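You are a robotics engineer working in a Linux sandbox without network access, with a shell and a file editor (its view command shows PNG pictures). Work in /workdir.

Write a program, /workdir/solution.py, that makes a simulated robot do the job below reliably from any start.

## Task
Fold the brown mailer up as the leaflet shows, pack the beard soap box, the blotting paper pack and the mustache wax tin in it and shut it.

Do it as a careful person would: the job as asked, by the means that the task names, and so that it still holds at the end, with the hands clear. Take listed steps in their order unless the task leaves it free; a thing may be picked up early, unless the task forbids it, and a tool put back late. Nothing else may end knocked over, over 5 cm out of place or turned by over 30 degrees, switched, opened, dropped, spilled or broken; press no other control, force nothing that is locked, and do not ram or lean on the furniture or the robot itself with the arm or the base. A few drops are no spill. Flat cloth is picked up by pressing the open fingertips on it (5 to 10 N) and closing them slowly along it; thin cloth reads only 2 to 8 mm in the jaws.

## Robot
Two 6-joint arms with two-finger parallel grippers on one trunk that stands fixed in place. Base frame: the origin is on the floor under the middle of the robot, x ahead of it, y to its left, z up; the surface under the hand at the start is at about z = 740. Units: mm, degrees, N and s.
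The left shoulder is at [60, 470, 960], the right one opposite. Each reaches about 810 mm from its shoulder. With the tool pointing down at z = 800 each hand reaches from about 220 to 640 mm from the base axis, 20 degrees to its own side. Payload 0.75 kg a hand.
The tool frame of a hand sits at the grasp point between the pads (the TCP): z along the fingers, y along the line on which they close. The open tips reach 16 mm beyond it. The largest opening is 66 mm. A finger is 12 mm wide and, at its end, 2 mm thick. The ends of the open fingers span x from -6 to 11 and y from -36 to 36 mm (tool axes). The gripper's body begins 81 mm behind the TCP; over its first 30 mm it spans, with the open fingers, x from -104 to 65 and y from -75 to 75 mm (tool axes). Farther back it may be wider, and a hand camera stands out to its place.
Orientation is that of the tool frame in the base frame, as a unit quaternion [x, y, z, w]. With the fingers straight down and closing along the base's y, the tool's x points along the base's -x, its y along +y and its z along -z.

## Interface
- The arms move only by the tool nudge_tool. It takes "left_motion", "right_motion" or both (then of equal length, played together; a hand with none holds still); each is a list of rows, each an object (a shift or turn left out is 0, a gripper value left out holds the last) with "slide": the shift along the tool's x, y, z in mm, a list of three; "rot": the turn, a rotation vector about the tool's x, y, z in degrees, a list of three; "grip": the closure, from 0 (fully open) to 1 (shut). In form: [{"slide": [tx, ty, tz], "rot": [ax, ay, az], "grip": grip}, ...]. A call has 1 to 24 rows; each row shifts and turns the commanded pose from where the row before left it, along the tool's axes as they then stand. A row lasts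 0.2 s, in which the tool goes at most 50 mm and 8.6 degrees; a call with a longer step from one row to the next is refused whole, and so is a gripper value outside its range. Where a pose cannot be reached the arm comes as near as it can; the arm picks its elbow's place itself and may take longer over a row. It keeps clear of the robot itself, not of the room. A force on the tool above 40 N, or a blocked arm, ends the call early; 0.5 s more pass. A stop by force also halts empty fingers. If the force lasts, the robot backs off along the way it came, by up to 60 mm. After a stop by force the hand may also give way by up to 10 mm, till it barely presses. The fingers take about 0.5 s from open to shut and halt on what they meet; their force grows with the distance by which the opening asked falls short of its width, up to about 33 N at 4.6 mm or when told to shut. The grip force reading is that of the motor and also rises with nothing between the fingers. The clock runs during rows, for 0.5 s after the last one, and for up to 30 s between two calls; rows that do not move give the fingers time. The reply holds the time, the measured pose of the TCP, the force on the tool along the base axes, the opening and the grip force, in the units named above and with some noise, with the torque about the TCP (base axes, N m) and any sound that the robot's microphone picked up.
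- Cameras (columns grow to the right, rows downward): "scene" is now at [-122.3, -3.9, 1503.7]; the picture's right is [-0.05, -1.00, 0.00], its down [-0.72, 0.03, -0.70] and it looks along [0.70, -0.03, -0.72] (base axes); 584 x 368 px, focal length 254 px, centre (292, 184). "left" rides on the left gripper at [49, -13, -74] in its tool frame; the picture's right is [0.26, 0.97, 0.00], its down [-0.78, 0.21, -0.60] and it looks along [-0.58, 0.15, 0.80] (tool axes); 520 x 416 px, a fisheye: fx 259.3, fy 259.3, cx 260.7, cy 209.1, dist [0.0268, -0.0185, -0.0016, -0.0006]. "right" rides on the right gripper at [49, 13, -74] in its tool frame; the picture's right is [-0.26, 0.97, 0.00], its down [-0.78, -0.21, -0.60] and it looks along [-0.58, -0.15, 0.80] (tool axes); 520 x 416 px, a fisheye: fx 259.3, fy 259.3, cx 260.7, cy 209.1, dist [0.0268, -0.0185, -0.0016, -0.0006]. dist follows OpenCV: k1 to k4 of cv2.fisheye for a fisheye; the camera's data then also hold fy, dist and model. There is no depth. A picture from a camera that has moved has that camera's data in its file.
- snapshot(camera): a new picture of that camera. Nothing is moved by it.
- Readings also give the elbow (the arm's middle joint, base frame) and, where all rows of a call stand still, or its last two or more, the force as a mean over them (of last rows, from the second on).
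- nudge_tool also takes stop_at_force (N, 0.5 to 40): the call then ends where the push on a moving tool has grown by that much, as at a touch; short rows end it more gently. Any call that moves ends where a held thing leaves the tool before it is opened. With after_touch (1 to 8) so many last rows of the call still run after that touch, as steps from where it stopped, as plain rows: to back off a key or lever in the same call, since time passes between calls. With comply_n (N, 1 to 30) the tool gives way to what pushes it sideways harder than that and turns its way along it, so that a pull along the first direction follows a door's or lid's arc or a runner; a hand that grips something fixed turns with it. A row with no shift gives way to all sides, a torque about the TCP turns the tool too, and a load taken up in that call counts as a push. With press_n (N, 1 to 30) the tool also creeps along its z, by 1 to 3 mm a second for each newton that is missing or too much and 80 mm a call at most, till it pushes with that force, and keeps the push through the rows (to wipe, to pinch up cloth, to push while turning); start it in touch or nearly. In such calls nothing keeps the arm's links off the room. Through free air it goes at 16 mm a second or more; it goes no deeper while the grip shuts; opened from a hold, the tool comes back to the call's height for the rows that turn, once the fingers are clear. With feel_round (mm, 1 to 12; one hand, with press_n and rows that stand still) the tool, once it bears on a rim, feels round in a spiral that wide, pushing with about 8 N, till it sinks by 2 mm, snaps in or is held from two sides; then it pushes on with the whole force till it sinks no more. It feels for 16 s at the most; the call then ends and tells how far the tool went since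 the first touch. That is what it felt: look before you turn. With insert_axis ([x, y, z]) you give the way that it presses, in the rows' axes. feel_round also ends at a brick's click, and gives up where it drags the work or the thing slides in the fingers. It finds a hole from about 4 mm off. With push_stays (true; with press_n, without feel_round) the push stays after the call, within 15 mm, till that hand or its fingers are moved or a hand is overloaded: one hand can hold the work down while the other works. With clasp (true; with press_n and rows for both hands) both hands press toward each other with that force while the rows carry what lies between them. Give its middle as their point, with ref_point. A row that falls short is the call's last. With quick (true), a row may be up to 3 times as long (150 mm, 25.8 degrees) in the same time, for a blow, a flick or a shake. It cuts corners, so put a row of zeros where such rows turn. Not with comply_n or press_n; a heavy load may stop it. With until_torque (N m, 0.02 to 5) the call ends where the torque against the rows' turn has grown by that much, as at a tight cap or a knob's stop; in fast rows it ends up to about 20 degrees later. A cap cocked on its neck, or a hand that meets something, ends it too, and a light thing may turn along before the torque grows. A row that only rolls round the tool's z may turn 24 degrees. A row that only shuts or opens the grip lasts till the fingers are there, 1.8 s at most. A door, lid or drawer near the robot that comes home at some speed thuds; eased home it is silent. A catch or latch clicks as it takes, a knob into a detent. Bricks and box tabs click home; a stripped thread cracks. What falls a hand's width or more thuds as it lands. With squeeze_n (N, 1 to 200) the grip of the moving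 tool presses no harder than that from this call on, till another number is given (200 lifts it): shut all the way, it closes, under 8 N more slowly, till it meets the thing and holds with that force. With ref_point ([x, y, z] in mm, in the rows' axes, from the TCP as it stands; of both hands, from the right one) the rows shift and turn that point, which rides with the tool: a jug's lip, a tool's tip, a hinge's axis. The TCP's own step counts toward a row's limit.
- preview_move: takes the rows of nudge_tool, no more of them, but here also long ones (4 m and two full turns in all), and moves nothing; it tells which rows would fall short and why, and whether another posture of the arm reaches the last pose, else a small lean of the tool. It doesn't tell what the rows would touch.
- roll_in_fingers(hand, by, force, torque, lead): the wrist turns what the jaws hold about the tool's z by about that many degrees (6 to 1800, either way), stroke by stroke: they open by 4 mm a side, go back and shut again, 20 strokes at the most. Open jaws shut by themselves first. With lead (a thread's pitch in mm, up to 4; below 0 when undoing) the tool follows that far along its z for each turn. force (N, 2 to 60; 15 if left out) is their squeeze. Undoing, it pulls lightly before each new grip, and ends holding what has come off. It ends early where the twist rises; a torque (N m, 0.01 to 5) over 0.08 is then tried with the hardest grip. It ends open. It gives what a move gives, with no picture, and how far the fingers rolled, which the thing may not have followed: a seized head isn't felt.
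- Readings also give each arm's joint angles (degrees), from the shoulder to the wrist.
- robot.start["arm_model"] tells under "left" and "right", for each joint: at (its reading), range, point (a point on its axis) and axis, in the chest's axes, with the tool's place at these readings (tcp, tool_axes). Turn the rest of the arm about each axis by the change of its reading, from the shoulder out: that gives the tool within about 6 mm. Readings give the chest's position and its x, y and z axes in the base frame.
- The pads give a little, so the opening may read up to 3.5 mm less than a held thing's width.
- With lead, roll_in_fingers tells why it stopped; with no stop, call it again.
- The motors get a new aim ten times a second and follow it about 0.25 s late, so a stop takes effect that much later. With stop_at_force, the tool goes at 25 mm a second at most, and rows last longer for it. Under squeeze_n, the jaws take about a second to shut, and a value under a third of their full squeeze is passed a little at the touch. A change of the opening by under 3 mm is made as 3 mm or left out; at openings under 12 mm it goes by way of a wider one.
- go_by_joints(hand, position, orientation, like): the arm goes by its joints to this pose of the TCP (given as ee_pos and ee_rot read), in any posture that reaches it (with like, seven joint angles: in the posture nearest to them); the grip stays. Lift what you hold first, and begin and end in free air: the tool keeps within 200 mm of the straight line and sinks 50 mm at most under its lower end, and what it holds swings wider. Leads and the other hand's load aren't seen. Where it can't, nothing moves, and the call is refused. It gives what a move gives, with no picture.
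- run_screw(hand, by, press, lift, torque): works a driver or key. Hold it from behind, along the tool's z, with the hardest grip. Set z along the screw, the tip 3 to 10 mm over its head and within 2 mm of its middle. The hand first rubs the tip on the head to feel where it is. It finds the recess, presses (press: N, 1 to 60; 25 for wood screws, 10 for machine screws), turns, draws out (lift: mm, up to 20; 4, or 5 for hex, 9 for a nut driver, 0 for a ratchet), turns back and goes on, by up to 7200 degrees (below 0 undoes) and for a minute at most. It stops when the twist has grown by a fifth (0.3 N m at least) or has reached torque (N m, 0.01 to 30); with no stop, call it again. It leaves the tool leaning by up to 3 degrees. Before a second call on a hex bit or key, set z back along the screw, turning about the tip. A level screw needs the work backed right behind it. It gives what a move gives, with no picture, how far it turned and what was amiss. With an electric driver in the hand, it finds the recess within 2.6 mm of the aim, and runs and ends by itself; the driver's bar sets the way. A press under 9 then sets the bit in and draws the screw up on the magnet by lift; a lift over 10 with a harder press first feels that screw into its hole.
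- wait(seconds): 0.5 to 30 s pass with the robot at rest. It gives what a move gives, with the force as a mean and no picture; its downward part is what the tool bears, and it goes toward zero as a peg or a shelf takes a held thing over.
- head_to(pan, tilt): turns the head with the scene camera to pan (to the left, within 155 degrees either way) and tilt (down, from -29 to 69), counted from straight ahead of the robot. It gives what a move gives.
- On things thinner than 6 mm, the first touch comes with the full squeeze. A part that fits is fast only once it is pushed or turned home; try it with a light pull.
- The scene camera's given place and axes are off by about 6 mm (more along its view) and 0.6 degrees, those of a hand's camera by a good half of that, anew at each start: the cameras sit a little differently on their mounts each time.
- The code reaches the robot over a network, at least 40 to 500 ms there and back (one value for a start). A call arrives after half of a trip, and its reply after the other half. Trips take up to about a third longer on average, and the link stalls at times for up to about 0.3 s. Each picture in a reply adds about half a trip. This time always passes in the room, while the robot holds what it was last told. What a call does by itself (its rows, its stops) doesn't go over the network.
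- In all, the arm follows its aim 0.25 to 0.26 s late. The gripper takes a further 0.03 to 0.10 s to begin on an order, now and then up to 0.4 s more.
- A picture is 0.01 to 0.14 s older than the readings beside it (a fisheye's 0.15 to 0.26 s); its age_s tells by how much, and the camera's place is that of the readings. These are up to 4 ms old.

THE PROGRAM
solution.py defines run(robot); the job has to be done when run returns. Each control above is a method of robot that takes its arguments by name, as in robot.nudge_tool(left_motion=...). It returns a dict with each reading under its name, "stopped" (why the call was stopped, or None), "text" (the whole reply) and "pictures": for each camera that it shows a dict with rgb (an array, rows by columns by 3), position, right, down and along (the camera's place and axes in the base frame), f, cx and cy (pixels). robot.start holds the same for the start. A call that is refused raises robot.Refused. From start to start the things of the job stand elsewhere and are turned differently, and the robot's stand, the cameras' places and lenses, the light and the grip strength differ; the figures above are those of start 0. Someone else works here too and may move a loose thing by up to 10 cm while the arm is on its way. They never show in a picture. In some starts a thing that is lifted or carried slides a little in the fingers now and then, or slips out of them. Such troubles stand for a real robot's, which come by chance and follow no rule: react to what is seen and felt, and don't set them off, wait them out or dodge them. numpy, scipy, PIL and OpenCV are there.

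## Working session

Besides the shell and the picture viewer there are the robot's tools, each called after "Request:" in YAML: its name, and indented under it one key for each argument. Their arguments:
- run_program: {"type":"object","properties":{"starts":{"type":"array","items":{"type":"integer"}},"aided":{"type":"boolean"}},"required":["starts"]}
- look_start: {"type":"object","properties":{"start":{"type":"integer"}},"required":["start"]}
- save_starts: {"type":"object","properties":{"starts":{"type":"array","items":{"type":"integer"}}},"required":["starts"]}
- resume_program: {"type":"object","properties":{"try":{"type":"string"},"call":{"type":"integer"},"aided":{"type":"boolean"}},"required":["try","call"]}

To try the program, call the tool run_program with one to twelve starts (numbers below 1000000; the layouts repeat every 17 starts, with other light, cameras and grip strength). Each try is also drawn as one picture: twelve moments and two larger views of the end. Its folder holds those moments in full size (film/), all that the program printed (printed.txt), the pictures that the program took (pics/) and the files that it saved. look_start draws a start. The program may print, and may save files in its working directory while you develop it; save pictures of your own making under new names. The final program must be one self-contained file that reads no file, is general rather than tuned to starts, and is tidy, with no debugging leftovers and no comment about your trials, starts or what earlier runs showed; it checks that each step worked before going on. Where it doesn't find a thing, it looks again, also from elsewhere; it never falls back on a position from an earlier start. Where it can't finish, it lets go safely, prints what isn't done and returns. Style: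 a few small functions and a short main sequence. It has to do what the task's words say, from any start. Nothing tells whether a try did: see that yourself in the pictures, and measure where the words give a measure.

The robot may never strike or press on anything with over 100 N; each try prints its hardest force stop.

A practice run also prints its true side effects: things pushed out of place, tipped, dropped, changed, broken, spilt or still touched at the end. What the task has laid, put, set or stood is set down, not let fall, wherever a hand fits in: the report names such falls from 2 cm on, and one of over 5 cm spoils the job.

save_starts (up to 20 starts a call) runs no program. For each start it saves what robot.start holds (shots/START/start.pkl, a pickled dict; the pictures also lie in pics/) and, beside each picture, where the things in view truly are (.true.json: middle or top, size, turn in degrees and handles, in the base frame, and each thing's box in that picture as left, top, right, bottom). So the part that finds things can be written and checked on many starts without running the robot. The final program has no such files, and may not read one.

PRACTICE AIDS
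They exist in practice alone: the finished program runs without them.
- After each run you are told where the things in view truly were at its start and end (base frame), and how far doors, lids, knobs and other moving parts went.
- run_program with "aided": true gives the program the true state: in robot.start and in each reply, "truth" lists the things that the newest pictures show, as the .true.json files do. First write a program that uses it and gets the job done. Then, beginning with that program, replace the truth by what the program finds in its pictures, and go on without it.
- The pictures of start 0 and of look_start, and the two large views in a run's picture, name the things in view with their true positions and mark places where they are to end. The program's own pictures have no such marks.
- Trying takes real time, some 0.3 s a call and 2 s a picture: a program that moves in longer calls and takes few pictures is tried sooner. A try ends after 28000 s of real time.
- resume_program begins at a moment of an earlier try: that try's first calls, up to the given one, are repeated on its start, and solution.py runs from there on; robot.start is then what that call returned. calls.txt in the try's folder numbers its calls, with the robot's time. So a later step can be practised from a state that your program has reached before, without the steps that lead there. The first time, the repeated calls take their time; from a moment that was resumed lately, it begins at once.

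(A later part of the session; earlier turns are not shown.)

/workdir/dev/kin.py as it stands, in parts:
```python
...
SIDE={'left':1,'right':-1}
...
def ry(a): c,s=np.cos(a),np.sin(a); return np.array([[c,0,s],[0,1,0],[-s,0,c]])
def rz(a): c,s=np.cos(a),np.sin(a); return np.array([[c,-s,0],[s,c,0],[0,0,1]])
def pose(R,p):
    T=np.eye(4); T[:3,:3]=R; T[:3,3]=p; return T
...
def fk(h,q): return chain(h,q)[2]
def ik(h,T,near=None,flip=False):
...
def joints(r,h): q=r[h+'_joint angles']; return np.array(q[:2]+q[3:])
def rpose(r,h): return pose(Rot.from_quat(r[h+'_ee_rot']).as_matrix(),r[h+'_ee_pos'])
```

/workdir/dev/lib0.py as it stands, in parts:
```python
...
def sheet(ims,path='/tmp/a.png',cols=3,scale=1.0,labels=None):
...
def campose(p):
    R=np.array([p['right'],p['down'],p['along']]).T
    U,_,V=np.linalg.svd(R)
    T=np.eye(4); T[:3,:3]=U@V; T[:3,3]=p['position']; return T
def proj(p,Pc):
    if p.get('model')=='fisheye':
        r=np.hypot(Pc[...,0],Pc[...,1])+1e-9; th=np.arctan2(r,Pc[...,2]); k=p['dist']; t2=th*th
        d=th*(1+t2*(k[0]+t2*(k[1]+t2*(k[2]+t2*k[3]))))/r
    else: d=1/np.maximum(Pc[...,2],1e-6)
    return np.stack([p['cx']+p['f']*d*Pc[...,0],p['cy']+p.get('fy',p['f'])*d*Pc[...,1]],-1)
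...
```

View /tmp/a.png

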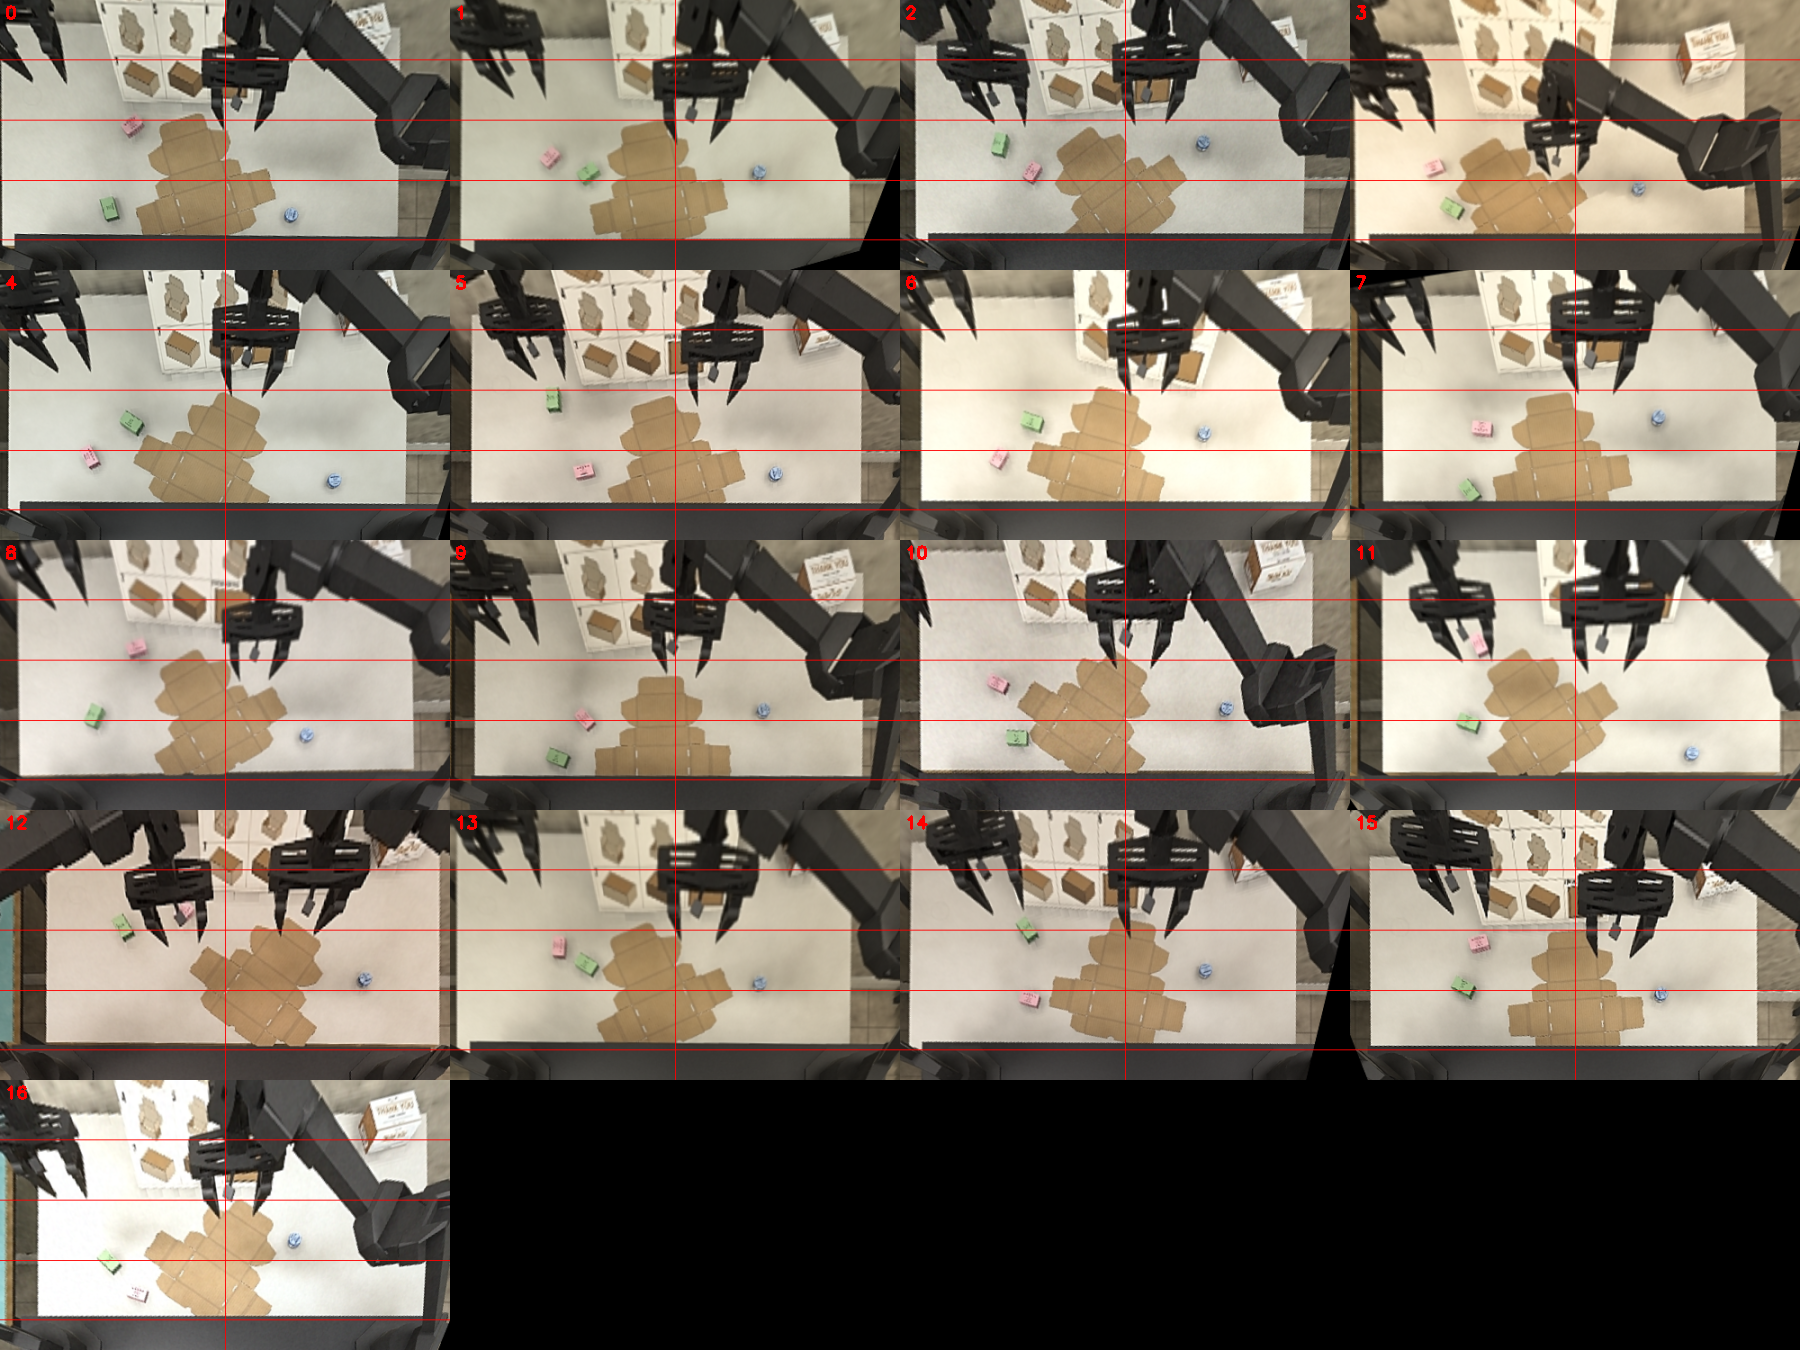

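```bash
cd /workdir; df -h . | tail -1; cat > dev/rec.py <<'EOF'
import pickle as _pk, traceback as _tb
class Rec:
    def __init__(s,robot):
        s._r=robot; s.start=robot.start; s.Refused=robot.Refused; s.log=[]; s.n=0; s._add('start',{},robot.start)
    def _add(s,m,kw,r):
        d={k:v for k,v in r.items() if k not in('pictures',)}
        d['pictures']={}
        for c,p in r.get('pictures',{}).items():
            d['pictures'][c]={k:v for k,v in p.items() if k!='rgb'}
            d['pictures'][c]['png']=cv2.imencode('.png',p['rgb'])[1].tobytes()
        s.log.append((m,kw,d))
    def note(s,tag,**kw): s.log.append(('note',dict(tag=tag,call=s.n,**kw),{}))
    def __getattr__(s,m):
        f=getattr(s._r,m)
        def g(**kw):
            r=f(**kw); s.n+=1; s._add(m,kw,r); return r
        return g
REC=[None]
def note(tag,**kw): REC[0].note(tag,**kw)
def run(robot):
    REC[0]=r=Rec(robot)
    try: main(r)
    except Exception: _tb.print_exc()
    finally: _pk.dump(r.log,open('log.pkl','wb'))
EOF
cat > dev/e_cal.py <<'EOF'
import cv2
def tool(yaw,lean,toward):
    """yaw of tool x; lean degrees, the hand's body displaced toward azimuth"""
    a=np.radians(toward)
    return Rot.from_rotvec(np.radians(lean)*np.array([-np.sin(a),np.cos(a),0])).as_matrix()@rz(np.radians(yaw))@ry(np.pi)
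def main(robot):
    rng=np.random.default_rng(int(abs(robot.start['left_ee_pos'][0])*10))
    cmd={}
    def jump(h,T):
        robot.go_by_joints(hand=h,position=T[:3,3].tolist(),orientation=Rot.from_matrix(T[:3,:3]).as_quat().tolist()); cmd[h]=T
    def go(h,T,grip=None):
        q0=ik(h,cmd[h]); q1=ik(h,T)
        n=int(max(np.linalg.norm(T[:3,3]-cmd[h][:3,3])/25,Rot.from_matrix(T[:3,:3].T@cmd[h][:3,:3]).magnitude()/0.1,np.abs(q1-q0).max()/6))+2
        rows=[];A=cmd[h];qs=[]
        for k in range(1,n+1):
            B=fk(h,q0+(q1-q0)*k/n); d=np.linalg.inv(A)@B; A=B
            rows.append({'slide':d[:3,3].tolist(),'rot':np.degrees(Rot.from_matrix(d[:3,:3]).as_rotvec()).tolist()})
            if grip is not None: rows[-1]['grip']=grip
        for i in range(0,n,24): r=robot.nudge_tool(**{h+'_motion':rows[i:i+24]})
        cmd[h]=T; note('move',h=h,q0=q0,q1=q1,q=joints(r,h),T=rpose(r,h))
    home={h:pose(tool(0,0,0),[350,330*s,1000]) for h,s in SIDE.items()}
    for h in SIDE: jump(h,home[h])
    robot.head_to(pan=0,tilt=55); robot.snapshot(camera='scene')
    for h,s in SIDE.items():
        for g in (0.5,1,0):
            go(h,pose(tool(0,0,0),[350,330*s,1000-g*20]),g); r=robot.wait(seconds=1); robot.snapshot(camera=h); note('grip',h=h,gap=r[h+'_finger_gap'])
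        k=0
        while k<22:
            T=pose(tool(rng.uniform(-130,130),rng.uniform(0,50),s*90+rng.uniform(-100,100)),[rng.uniform(280,420),rng.uniform(-80,160),rng.uniform(840,900)])
            q=ik(h,T)
            if q is None or q[2]<25 or q[1]>65 or not 20<q[4]<115 or abs(q[5])>160 or abs(q[3])>80: continue
            if min((T@[x,y,-81,1])[0] for x in(-104,65) for y in (-75,75))<190: continue
            q0=ik(h,cmd[h])
            if min(fk(h,q0+(q-q0)*t)[2,3] for t in np.linspace(0,1,10))<815: continue
            go(h,T); r=robot.wait(seconds=0.5); robot.snapshot(camera=h); note('view',h=h,q1=q,q=joints(r,h),T=rpose(r,h)); k+=1
        go(h,home[h])
    # the right camera looks at the left gripper
    go('right',pose(tool(90,45,-90),[380,-90,880]))
    for y,g in ((0,0),(90,0),(-90,0),(-90,1),(0,1),(90,1)):
        go('left',pose(tool(y,0,0),[380,70,830]),g); r=robot.wait(seconds=0.5); robot.snapshot(camera='right'); robot.snapshot(camera='left'); note('other')
EOF
cat dev/kin.py dev/e_cal.py dev/rec.py > solution.py
cat >> dev/lib0.py <<'EOF'
import glob
def load(n=None):
    d=sorted(glob.glob('runs/*'))[-1] if n is None else glob.glob(f'runs/{n:03d}_*')[0]
    L=pickle.load(open(d+'/log.pkl','rb'))
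    for m,kw,r in L:
        for p in r.get('pictures',{}).values(): p['rgb']=cv2.imdecode(np.frombuffer(p.pop('png'),np.uint8),1)
    return L
def pics(L,cam=None): return [p for m,kw,r in L if m=='snapshot' for c,p in r['pictures'].items() if cam in(None,c)]
np.set_printoptions(precision=2,suppress=True,linewidth=170)
EOF
```

```text
/dev/vda        252G  1.4G   80G   2% /
```

Request:
run_program:
  starts: [0,1,15]

```text
start 0: the program ran to its end; ended at 359 s after 187 calls; force stops 0; side effects: none; picture: runs/005_start0/film.png
truly, at the start (base frame, mm): brown mailer middle [321.0, 63.0, 741.0], turned -73.0 degrees; beard soap box middle [294.0, 372.0, 750.0], turned -165.0 degrees; brown mailer inside top [324.0, 64.0, 743.0], turned -73.0 degrees; blotting paper pack middle [563.0, 300.0, 749.0], turned 128.0 degrees; mustache wax tin middle [278.0, -214.0, 749.0], turned -14.0 degrees; brown mailer right outer wall middle [358.0, -57.0, 741.0], turned to -0.0 degrees (shut 90.0, open 0.0); brown mailer right wall top middle [368.0, -90.0, 741.0], turned to 0.0 degrees (shut 90.0, open 0.0); brown mailer right front ear middle [272.0, -72.0, 741.0], turned to -0.0 degrees (shut 90.0, open 0.0); brown mailer right back ear middle [437.0, -21.0, 741.0], turned to 0.0 degrees (shut 90.0, open 0.0); brown mailer right inner wall middle [378.0, -123.0, 741.0], turned to 0.0 degrees (shut 90.0, open 0.0); brown mailer front wall middle [237.0, 37.0, 741.0], turned to 0.0 degrees (shut 90.0, open 0.0); brown mailer back wall middle [405.0, 89.0, 741.0], turned to -0.0 degrees (shut 90.0, open 0.0); brown mailer right lid wing middle [519.0, 14.0, 741.0], turned to 0.0 degrees (shut 90.0, open 0.0); brown mailer lid middle [487.0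, 114.0, 741.0], turned to -0.0 degrees (shut 90.0, open 0.0); brown mailer left outer wall middle [284.0, 182.0, 741.0], turned to -0.0 degrees (shut 90.0, open 0.0); brown mailer left lid wing middle [457.0, 215.0, 741.0], turned to 0.0 degrees (shut 90.0, open 0.0)
truly, at the end (base frame, mm): brown mailer middle [321.0, 63.0, 741.0], turned -73.0 degrees; beard soap box middle [294.0, 372.0, 750.0], turned -165.0 degrees; brown mailer inside top [324.0, 64.0, 743.0], turned -73.0 degrees; blotting paper pack middle [563.0, 300.0, 749.0], turned 128.0 degrees; mustache wax tin middle [278.0, -214.0, 749.0], turned -14.0 degrees; brown mailer back wall middle [405.0, 89.0, 741.0], turned to -0.0 degrees (shut 90.0, open 0.0); brown mailer right wall top middle [368.0, -90.0, 741.0], turned to 0.0 degrees (shut 90.0, open 0.0); brown mailer right inner wall middle [378.0, -123.0, 741.0], turned to 0.0 degrees (shut 90.0, open 0.0); brown mailer right back ear middle [437.0, -21.0, 741.0], turned to 0.0 degrees (shut 90.0, open 0.0); brown mailer lid middle [487.0, 114.0, 741.0], turned to -0.0 degrees (shut 90.0, open 0.0); brown mailer right outer wall middle [358.0, -57.0, 741.0], turned to -0.0 degrees (shut 90.0, open 0.0); brown mailer left back ear middle [369.0, 198.0, 741.0], turned to 0.0 degrees (shut 90.0, open 0.0); brown mailer left outer wall middle [284.0, 182.0, 741.0], turned to -0.0 degrees (shut 90.0, open 0.0); brown mailer front wall middle [237.0, 37.0, 741.0], turned to 0.0 degrees (shut 90.0, open 0.0); brown mailer right lid wing middle [519.0, 14.0, 741.0], turned to 0.0 degrees (shut 90.0, open 0.0); brown mailer right front ear middle [272.0, -72.0, 741.0], turned to -0.0 degrees (shut 90.0, open 0.0)
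truly, parts that move: brown mailer right outer wall turns from 90 (shut) to 0 (open) degrees: -0 at the start, -0 to -0 on the way, -0 at the end; brown mailer right wall top turns from 90 (shut) to 0 (open) degrees: 0 at the start, 0 to 0 on the way, 0 at the end; brown mailer right front ear turns from 90 (shut) to 0 (open) degrees: -0 at the start, -0 to -0 on the way, -0 at the end; brown mailer right back ear turns from 90 (shut) to 0 (open) degrees: 0 at the start, 0 to 0 on the way, 0 at the end; brown mailer right inner wall turns from 90 (shut) to 0 (open) degrees: 0 at the start, 0 to 0 on the way, 0 at the end; brown mailer front wall turns from 90 (shut) to 0 (open) degrees: 0 at the start, 0 to 0 on the way, 0 at the end; brown mailer back wall turns from 90 (shut) to 0 (open) degrees: -0 at the start, -0 to -0 on the way, -0 at the end; brown mailer right lid wing turns from 90 (shut) to 0 (open) degrees: 0 at the start, 0 to 0 on the way, 0 at the end

start 1: the program ran to its end; ended at 330 s after 191 calls; force stops 0; side effects: none; picture: runs/005_start1/film.png
truly, at the start (base frame, mm): brown mailer middle [326.0, 64.0, 741.0], turned -79.0 degrees; beard soap box middle [432.0, 296.0, 750.0], turned -54.0 degrees; brown mailer inside top [330.0, 65.0, 743.0], turned -79.0 degrees; blotting paper pack middle [487.0, 422.0, 749.0], turned -43.0 degrees; mustache wax tin middle [432.0, -266.0, 749.0], turned 56.0 degrees; brown mailer right front ear middle [263.0, -65.0, 741.0], turned to -0.0 degrees (shut 90.0, open 0.0); brown mailer right outer wall middle [349.0, -59.0, 741.0], turned to -0.0 degrees (shut 90.0, open 0.0); brown mailer left back ear middle [389.0, 193.0, 741.0], turned to 0.0 degrees (shut 90.0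, open 0.0); brown mailer left inner wall middle [289.0, 255.0, 741.0], turned to 0.0 degrees (shut 90.0, open 0.0); brown mailer front wall middle [240.0, 48.0, 741.0], turned to 0.0 degrees (shut 90.0, open 0.0); brown mailer left lid wing middle [477.0, 201.0, 741.0], turned to 0.0 degrees (shut 90.0, open 0.0); brown mailer right wall top middle [356.0, -93.0, 741.0], turned to 0.0 degrees (shut 90.0, open 0.0); brown mailer left wall top middle [295.0, 221.0, 741.0], turned to 0.0 degrees (shut 90.0, open 0.0); brown mailer right inner wall middle [363.0, -126.0, 741.0], turned to 0.0 degrees (shut 90.0, open 0.0); brown mailer left outer wall middle [302.0, 187.0, 741.0], turned to -0.0 degrees (shut 90.0, open 0.0); brown mailer right back ear middle [433.0, -32.0, 741.0], turned to 0.0 degrees (shut 90.0, open 0.0)
truly, at the end (base frame, mm): brown mailer middle [326.0, 64.0, 741.0], turned -79.0 degrees; beard soap box middle [432.0, 296.0, 750.0], turned -54.0 degrees; brown mailer inside top [330.0, 65.0, 743.0], turned -79.0 degrees; blotting paper pack middle [487.0, 422.0, 749.0], turned -43.0 degrees; mustache wax tin middle [432.0, -266.0, 749.0], turned 56.0 degrees; brown mailer back wall middle [412.0, 81.0, 741.0], turned to -0.0 degrees (shut 90.0, open 0.0); brown mailer right back ear middle [433.0, -32.0, 741.0], turned to 0.0 degrees (shut 90.0, open 0.0); brown mailer right wall top middle [356.0, -93.0, 741.0], turned to 0.0 degrees (shut 90.0, open 0.0); brown mailer right inner wall middle [363.0, -126.0, 741.0], turned to 0.0 degrees (shut 90.0, open 0.0); brown mailer right outer wall middle [349.0, -59.0, 741.0], turned to -0.0 degrees (shut 90.0, open 0.0); brown mailer lid middle [497.0, 97.0, 741.0], turned to -0.0 degrees (shut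 90.0, open 0.0); brown mailer left back ear middle [389.0, 193.0, 741.0], turned to 0.0 degrees (shut 90.0, open 0.0); brown mailer front wall middle [240.0, 48.0, 741.0], turned to 0.0 degrees (shut 90.0, open 0.0); brown mailer left outer wall middle [302.0, 187.0, 741.0], turned to -0.0 degrees (shut 90.0, open 0.0); brown mailer right lid wing middle [517.0, -6.0, 741.0], turned to 0.0 degrees (shut 90.0, open 0.0); brown mailer left lid wing middle [477.0, 201.0, 741.0], turned to 0.0 degrees (shut 90.0, open 0.0)
truly, parts that move: brown mailer right front ear turns from 90 (shut) to 0 (open) degrees: -0 at the start, -0 to -0 on the way, -0 at the end; brown mailer right outer wall turns from 90 (shut) to 0 (open) degrees: -0 at the start, -0 to -0 on the way, -0 at the end; brown mailer left back ear turns from 90 (shut) to 0 (open) degrees: 0 at the start, 0 to 0 on the way, 0 at the end; brown mailer left inner wall turns from 90 (shut) to 0 (open) degrees: 0 at the start, 0 to 0 on the way, 0 at the end; brown mailer front wall turns from 90 (shut) to 0 (open) degrees: 0 at the start, 0 to 0 on the way, 0 at the end; brown mailer left lid wing turns from 90 (shut) to 0 (open) degrees: 0 at the start, 0 to 0 on the way, 0 at the end; brown mailer right wall top turns from 90 (shut) to 0 (open) degrees: 0 at the start, 0 to 0 on the way, 0 at the end; brown mailer left wall top turns from 90 (shut) to 0 (open) degrees: 0 at the start, 0 to 0 on the way, 0 at the end

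start 15: the program ran to its end; ended at 339 s after 190 calls; force stops 0; side effects: none; picture: runs/005_start15/film.png
truly, at the start (base frame, mm): brown mailer middle [318.0, -7.0, 741.0], turned -86.0 degrees; beard soap box middle [407.0, 363.0, 750.0], turned -117.0 degrees; brown mailer inside top [322.0, -7.0, 743.0], turned -86.0 degrees; blotting paper pack middle [553.0, 312.0, 749.0], turned 105.0 degrees; mustache wax tin middle [384.0, -289.0, 749.0], turned -163.0 degrees; brown mailer left inner wall middle [305.0, 186.0, 741.0], turned to 0.0 degrees (shut 90.0, open 0.0); brown mailer left wall top middle [307.0, 152.0, 741.0], turned to 0.0 degrees (shut 90.0, open 0.0); brown mailer right front ear middle [239.0, -128.0, 741.0], turned to -0.0 degrees (shut 90.0, open 0.0); brown mailer right outer wall middle [326.0, -132.0, 741.0], turned to -0.0 degrees (shut 90.0, open 0.0); brown mailer left back ear middle [397.0, 113.0, 741.0], turned to 0.0 degrees (shut 90.0, open 0.0); brown mailer front wall middle [230.0, -13.0, 741.0], turned to 0.0 degrees (shut 90.0, open 0.0); brown mailer left outer wall middle [309.0, 117.0, 741.0], turned to -0.0 degrees (shut 90.0, open 0.0); brown mailer right wall top middle [328.0, -167.0, 741.0], turned to 0.0 degrees (shut 90.0, open 0.0); brown mailer right inner wall middle [331.0, -201.0, 741.0], turned to 0.0 degrees (shut 90.0, open 0.0); brown mailer right back ear middle [412.0, -116.0, 741.0], turned to 0.0 degrees (shut 90.0, open 0.0); brown mailer left lid wing middle [485.0, 109.0, 741.0], turned to 0.0 degrees (shut 90.0, open 0.0)
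truly, at the end (base frame, mm): brown mailer middle [318.0, -7.0, 741.0], turned -86.0 degrees; beard soap box middle [407.0, 363.0, 750.0], turned -117.0 degrees; brown mailer inside top [322.0, -7.0, 743.0], turned -86.0 degrees; blotting paper pack middle [553.0, 312.0, 749.0], turned 105.0 degrees; mustache wax tin middle [384.0, -289.0, 749.0], turned -163.0 degrees; brown mailer left back ear middle [397.0, 113.0, 741.0], turned to 0.0 degrees (shut 90.0, open 0.0); brown mailer back wall middle [406.0, -1.0, 741.0], turned to -0.0 degrees (shut 90.0, open 0.0); brown mailer left outer wall middle [309.0, 117.0, 741.0], turned to -0.0 degrees (shut 90.0, open 0.0); brown mailer left wall top middle [307.0, 152.0, 741.0], turned to 0.0 degrees (shut 90.0, open 0.0); brown mailer right back ear middle [412.0, -116.0, 741.0], turned to 0.0 degrees (shut 90.0, open 0.0); brown mailer left lid wing middle [485.0, 109.0, 741.0], turned to 0.0 degrees (shut 90.0, open 0.0); brown mailer right outer wall middle [326.0, -132.0, 741.0], turned to -0.0 degrees (shut 90.0, open 0.0); brown mailer lid middle [492.0, 4.0, 741.0], turned to -0.0 degrees (shut 90.0, open 0.0); brown mailer left inner wall middle [305.0, 186.0, 741.0], turned to 0.0 degrees (shut 90.0, open 0.0); brown mailer right wall top middle [328.0, -167.0, 741.0], turned to 0.0 degrees (shut 90.0, open 0.0); brown mailer left front ear middle [224.0, 102.0, 741.0], turned to -0.0 degrees (shut 90.0, open 0.0)
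truly, parts that move: brown mailer left inner wall turns from 90 (shut) to 0 (open) degrees: 0 at the start, 0 to 0 on the way, 0 at the end; brown mailer left wall top turns from 90 (shut) to 0 (open) degrees: 0 at the start, 0 to 0 on the way, 0 at the end; brown mailer right front ear turns from 90 (shut) to 0 (open) degrees: -0 at the start, -0 to -0 on the way, -0 at the end; brown mailer right outer wall turns from 90 (shut) to 0 (open) degrees: -0 at the start, -0 to -0 on the way, -0 at the end; brown mailer left back ear turns from 90 (shut) to 0 (open) degrees: 0 at the start, 0 to 0 on the way, 0 at the end; brown mailer front wall turns from 90 (shut) to 0 (open) degrees: 0 at the start, 0 to 0 on the way, 0 at the end; brown mailer left outer wall turns from 90 (shut) to 0 (open) degrees: -0 at the start, -0 to -0 on the way, -0 at the end; brown mailer right wall top turns from 90 (shut) to 0 (open) degrees: 0 at the start, 0 to 0 on the way, 0 at the end
```

```bash
cd /workdir; ls runs
```

```text
002_start9
003_start0
004_start0
005_start0
005_start1
005_start15
```

```bash
cd /workdir; sed -i "s|^def load(n=None):|def load(n=None,st='*'):|; s|glob.glob(f'runs/{n:03d}_\*')|glob.glob(f'runs/{n:03d}_start{st}')|" dev/lib0.py; python3 - <<'EOF'
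import sys; sys.path.insert(0,'dev')
from lib0 import *
L=load(5,0); P=pics(L)
ims=[p['rgb'][::-1,::-1] for p in P[-12::2]]+[p['rgb'][::-1,::-1] for p in P[1:4]]
ims=[(255*(i/255.)**0.6).astype(np.uint8) for i in ims]
sheet(ims,cols=3,scale=1.15)
EOF
```

```text
(no output)
```

View /tmp/a.png

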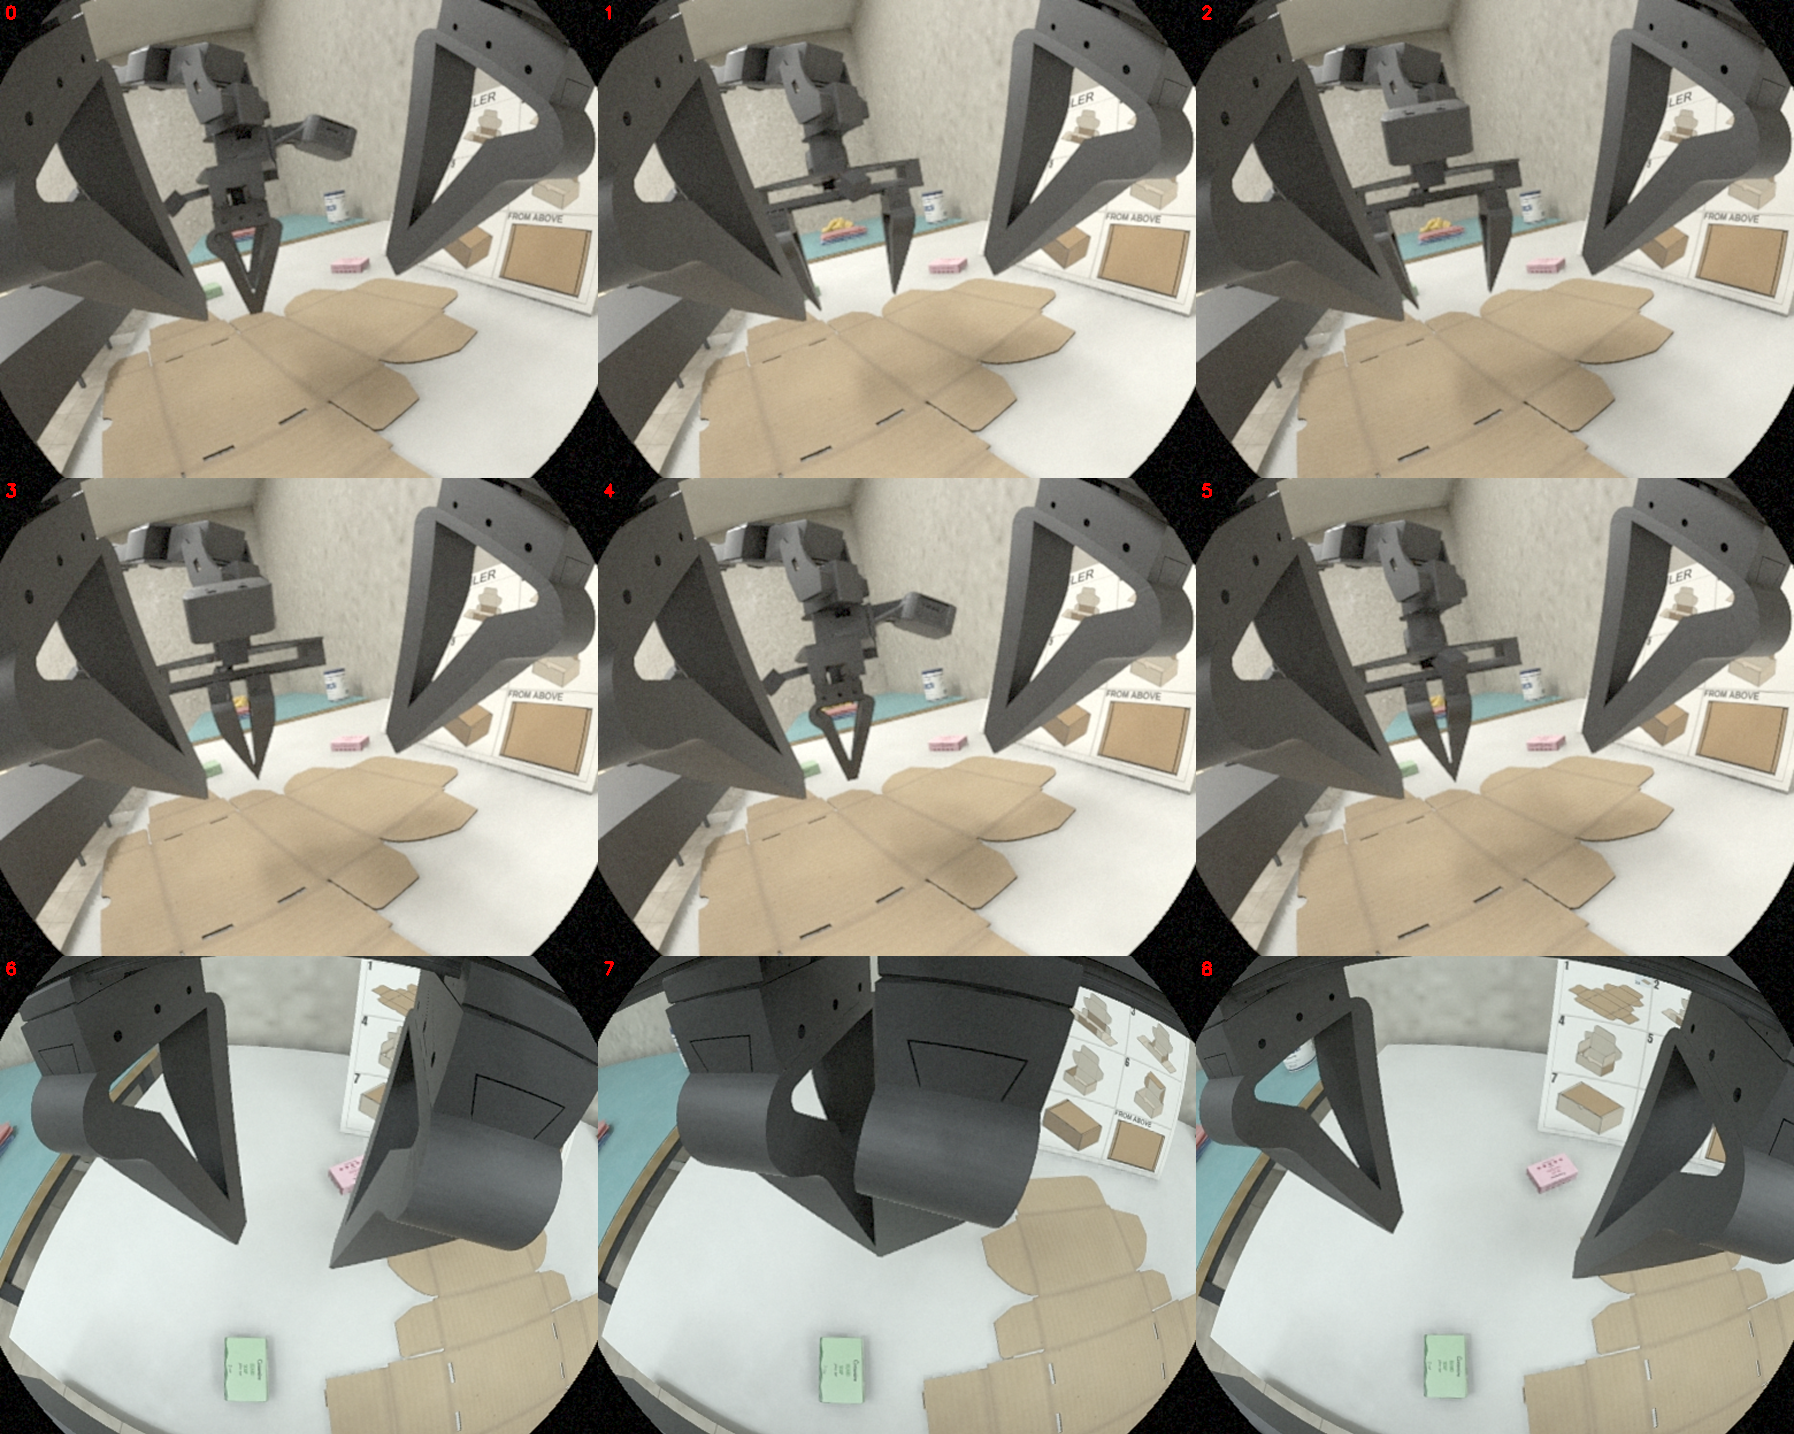

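```bash
cd /workdir; python3 - <<'EOF'
import sys; sys.path.insert(0,'dev')
from lib0 import *; from kin import *
ims=[]
for i in range(17):
  s=pickle.load(open(f'shots/{i}/start.pkl','rb'))
  for h in SIDE:
    a=s['arm_model'][h]; T=pose(np.array(a['tool_axes']).T,np.array(a['tcp'])+[0,0,960]); p=s['pictures'][h]
    X=np.linalg.inv(rpose(s,h))@campose(p)
    if i<8: print(i,h,X[:3,3],X[:3,2],X[:3,0],p['f'],p['cx'],p['cy'],p['dist'])
    if i<8:
        im=cv2.resize((255*(p['rgb']/255.)**0.6).astype(np.uint8),None,fx=3,fy=3,interpolation=cv2.INTER_CUBIC)
        for P in [(x,y,16) for x in (-6,6) for y in (-33,33)]:
            q=proj(p,(np.array(P)-X[:3,3])@X[:3,:3]); cv2.circle(im,tuple(((q+0.5)*3-.5).round().astype(int)),2,(255,0,0),-1)
        ims.append(im[330:660,420:1140])
sheet(ims[:12],cols=2,scale=0.9)
EOF
```

```text
0 left [ 49.29 -12.65 -73.89] [-0.58  0.15  0.8 ] [0.26 0.97 0.  ] 259.3 260.7 209.1 [ 0.03 -0.02 -0.   -0.  ]
0 right [ 47.91  13.45 -74.01] [-0.58 -0.15  0.8 ] [-0.26  0.97  0.  ] 259.3 260.7 209.1 [ 0.03 -0.02 -0.   -0.  ]
1 left [ 48.23 -13.2  -73.63] [-0.58  0.15  0.8 ] [0.26 0.97 0.  ] 259.3 260.7 209.1 [ 0.03 -0.02 -0.   -0.  ]
1 right [ 49.39  12.91 -74.02] [-0.58 -0.15  0.8 ] [-0.26  0.97 -0.  ] 259.3 260.7 209.1 [ 0.03 -0.02 -0.   -0.  ]
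2 left [ 48.54 -13.4  -73.92] [-0.58  0.16  0.8 ] [ 0.26  0.97 -0.  ] 259.3 260.7 209.1 [ 0.03 -0.02 -0.   -0.  ]
2 right [ 49.21  13.56 -73.8 ] [-0.58 -0.15  0.8 ] [-0.26  0.97 -0.  ] 259.3 260.7 209.1 [ 0.03 -0.02 -0.   -0.  ]
3 left [ 49.28 -13.46 -73.09] [-0.58  0.15  0.8 ] [ 0.26  0.97 -0.  ] 259.3 260.7 209.1 [ 0.03 -0.02 -0.   -0.  ]
3 right [ 49.11  13.66 -73.96] [-0.58 -0.15  0.8 ] [-0.26  0.97 -0.  ] 259.3 260.7 209.1 [ 0.03 -0.02 -0.   -0.  ]
4 left [ 49.09 -13.05 -73.69] [-0.58  0.15  0.8 ] [ 0.26  0.97 -0.  ] 259.3 260.7 209.1 [ 0.03 -0.02 -0.   -0.  ]
4 right [ 48.56  13.52 -73.64] [-0.58 -0.15  0.8 ] [-0.26  0.97 -0.  ] 259.3 260.7 209.1 [ 0.03 -0.02 -0.   -0.  ]
5 left [ 47.78 -13.35 -73.32] [-0.58  0.15  0.8 ] [ 0.26  0.97 -0.  ] 259.3 260.7 209.1 [ 0.03 -0.02 -0.   -0.  ]
5 right [ 49.69  12.81 -73.92] [-0.58 -0.15  0.8 ] [-0.26  0.97 -0.  ] 259.3 260.7 209.1 [ 0.03 -0.02 -0.   -0.  ]
6 left [ 49.01 -12.8  -73.67] [-0.58  0.15  0.8 ] [ 0.26  0.97 -0.  ] 259.3 260.7 209.1 [ 0.03 -0.02 -0.   -0.  ]
6 right [ 47.88  13.65 -73.92] [-0.58 -0.15  0.8 ] [-0.26  0.97 -0.  ] 259.3 260.7 209.1 [ 0.03 -0.02 -0.   -0.  ]
7 left [ 48.63 -12.5  -73.58] [-0.58  0.15  0.8 ] [0.26 0.97 0.  ] 259.3 260.7 209.1 [ 0.03 -0.02 -0.   -0.  ]
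7 right [ 48.03  13.46 -73.71] [-0.58 -0.15  0.8 ] [-0.26  0.97  0.  ] 259.3 260.7 209.1 [ 0.03 -0.02 -0.   -0.  ]
```

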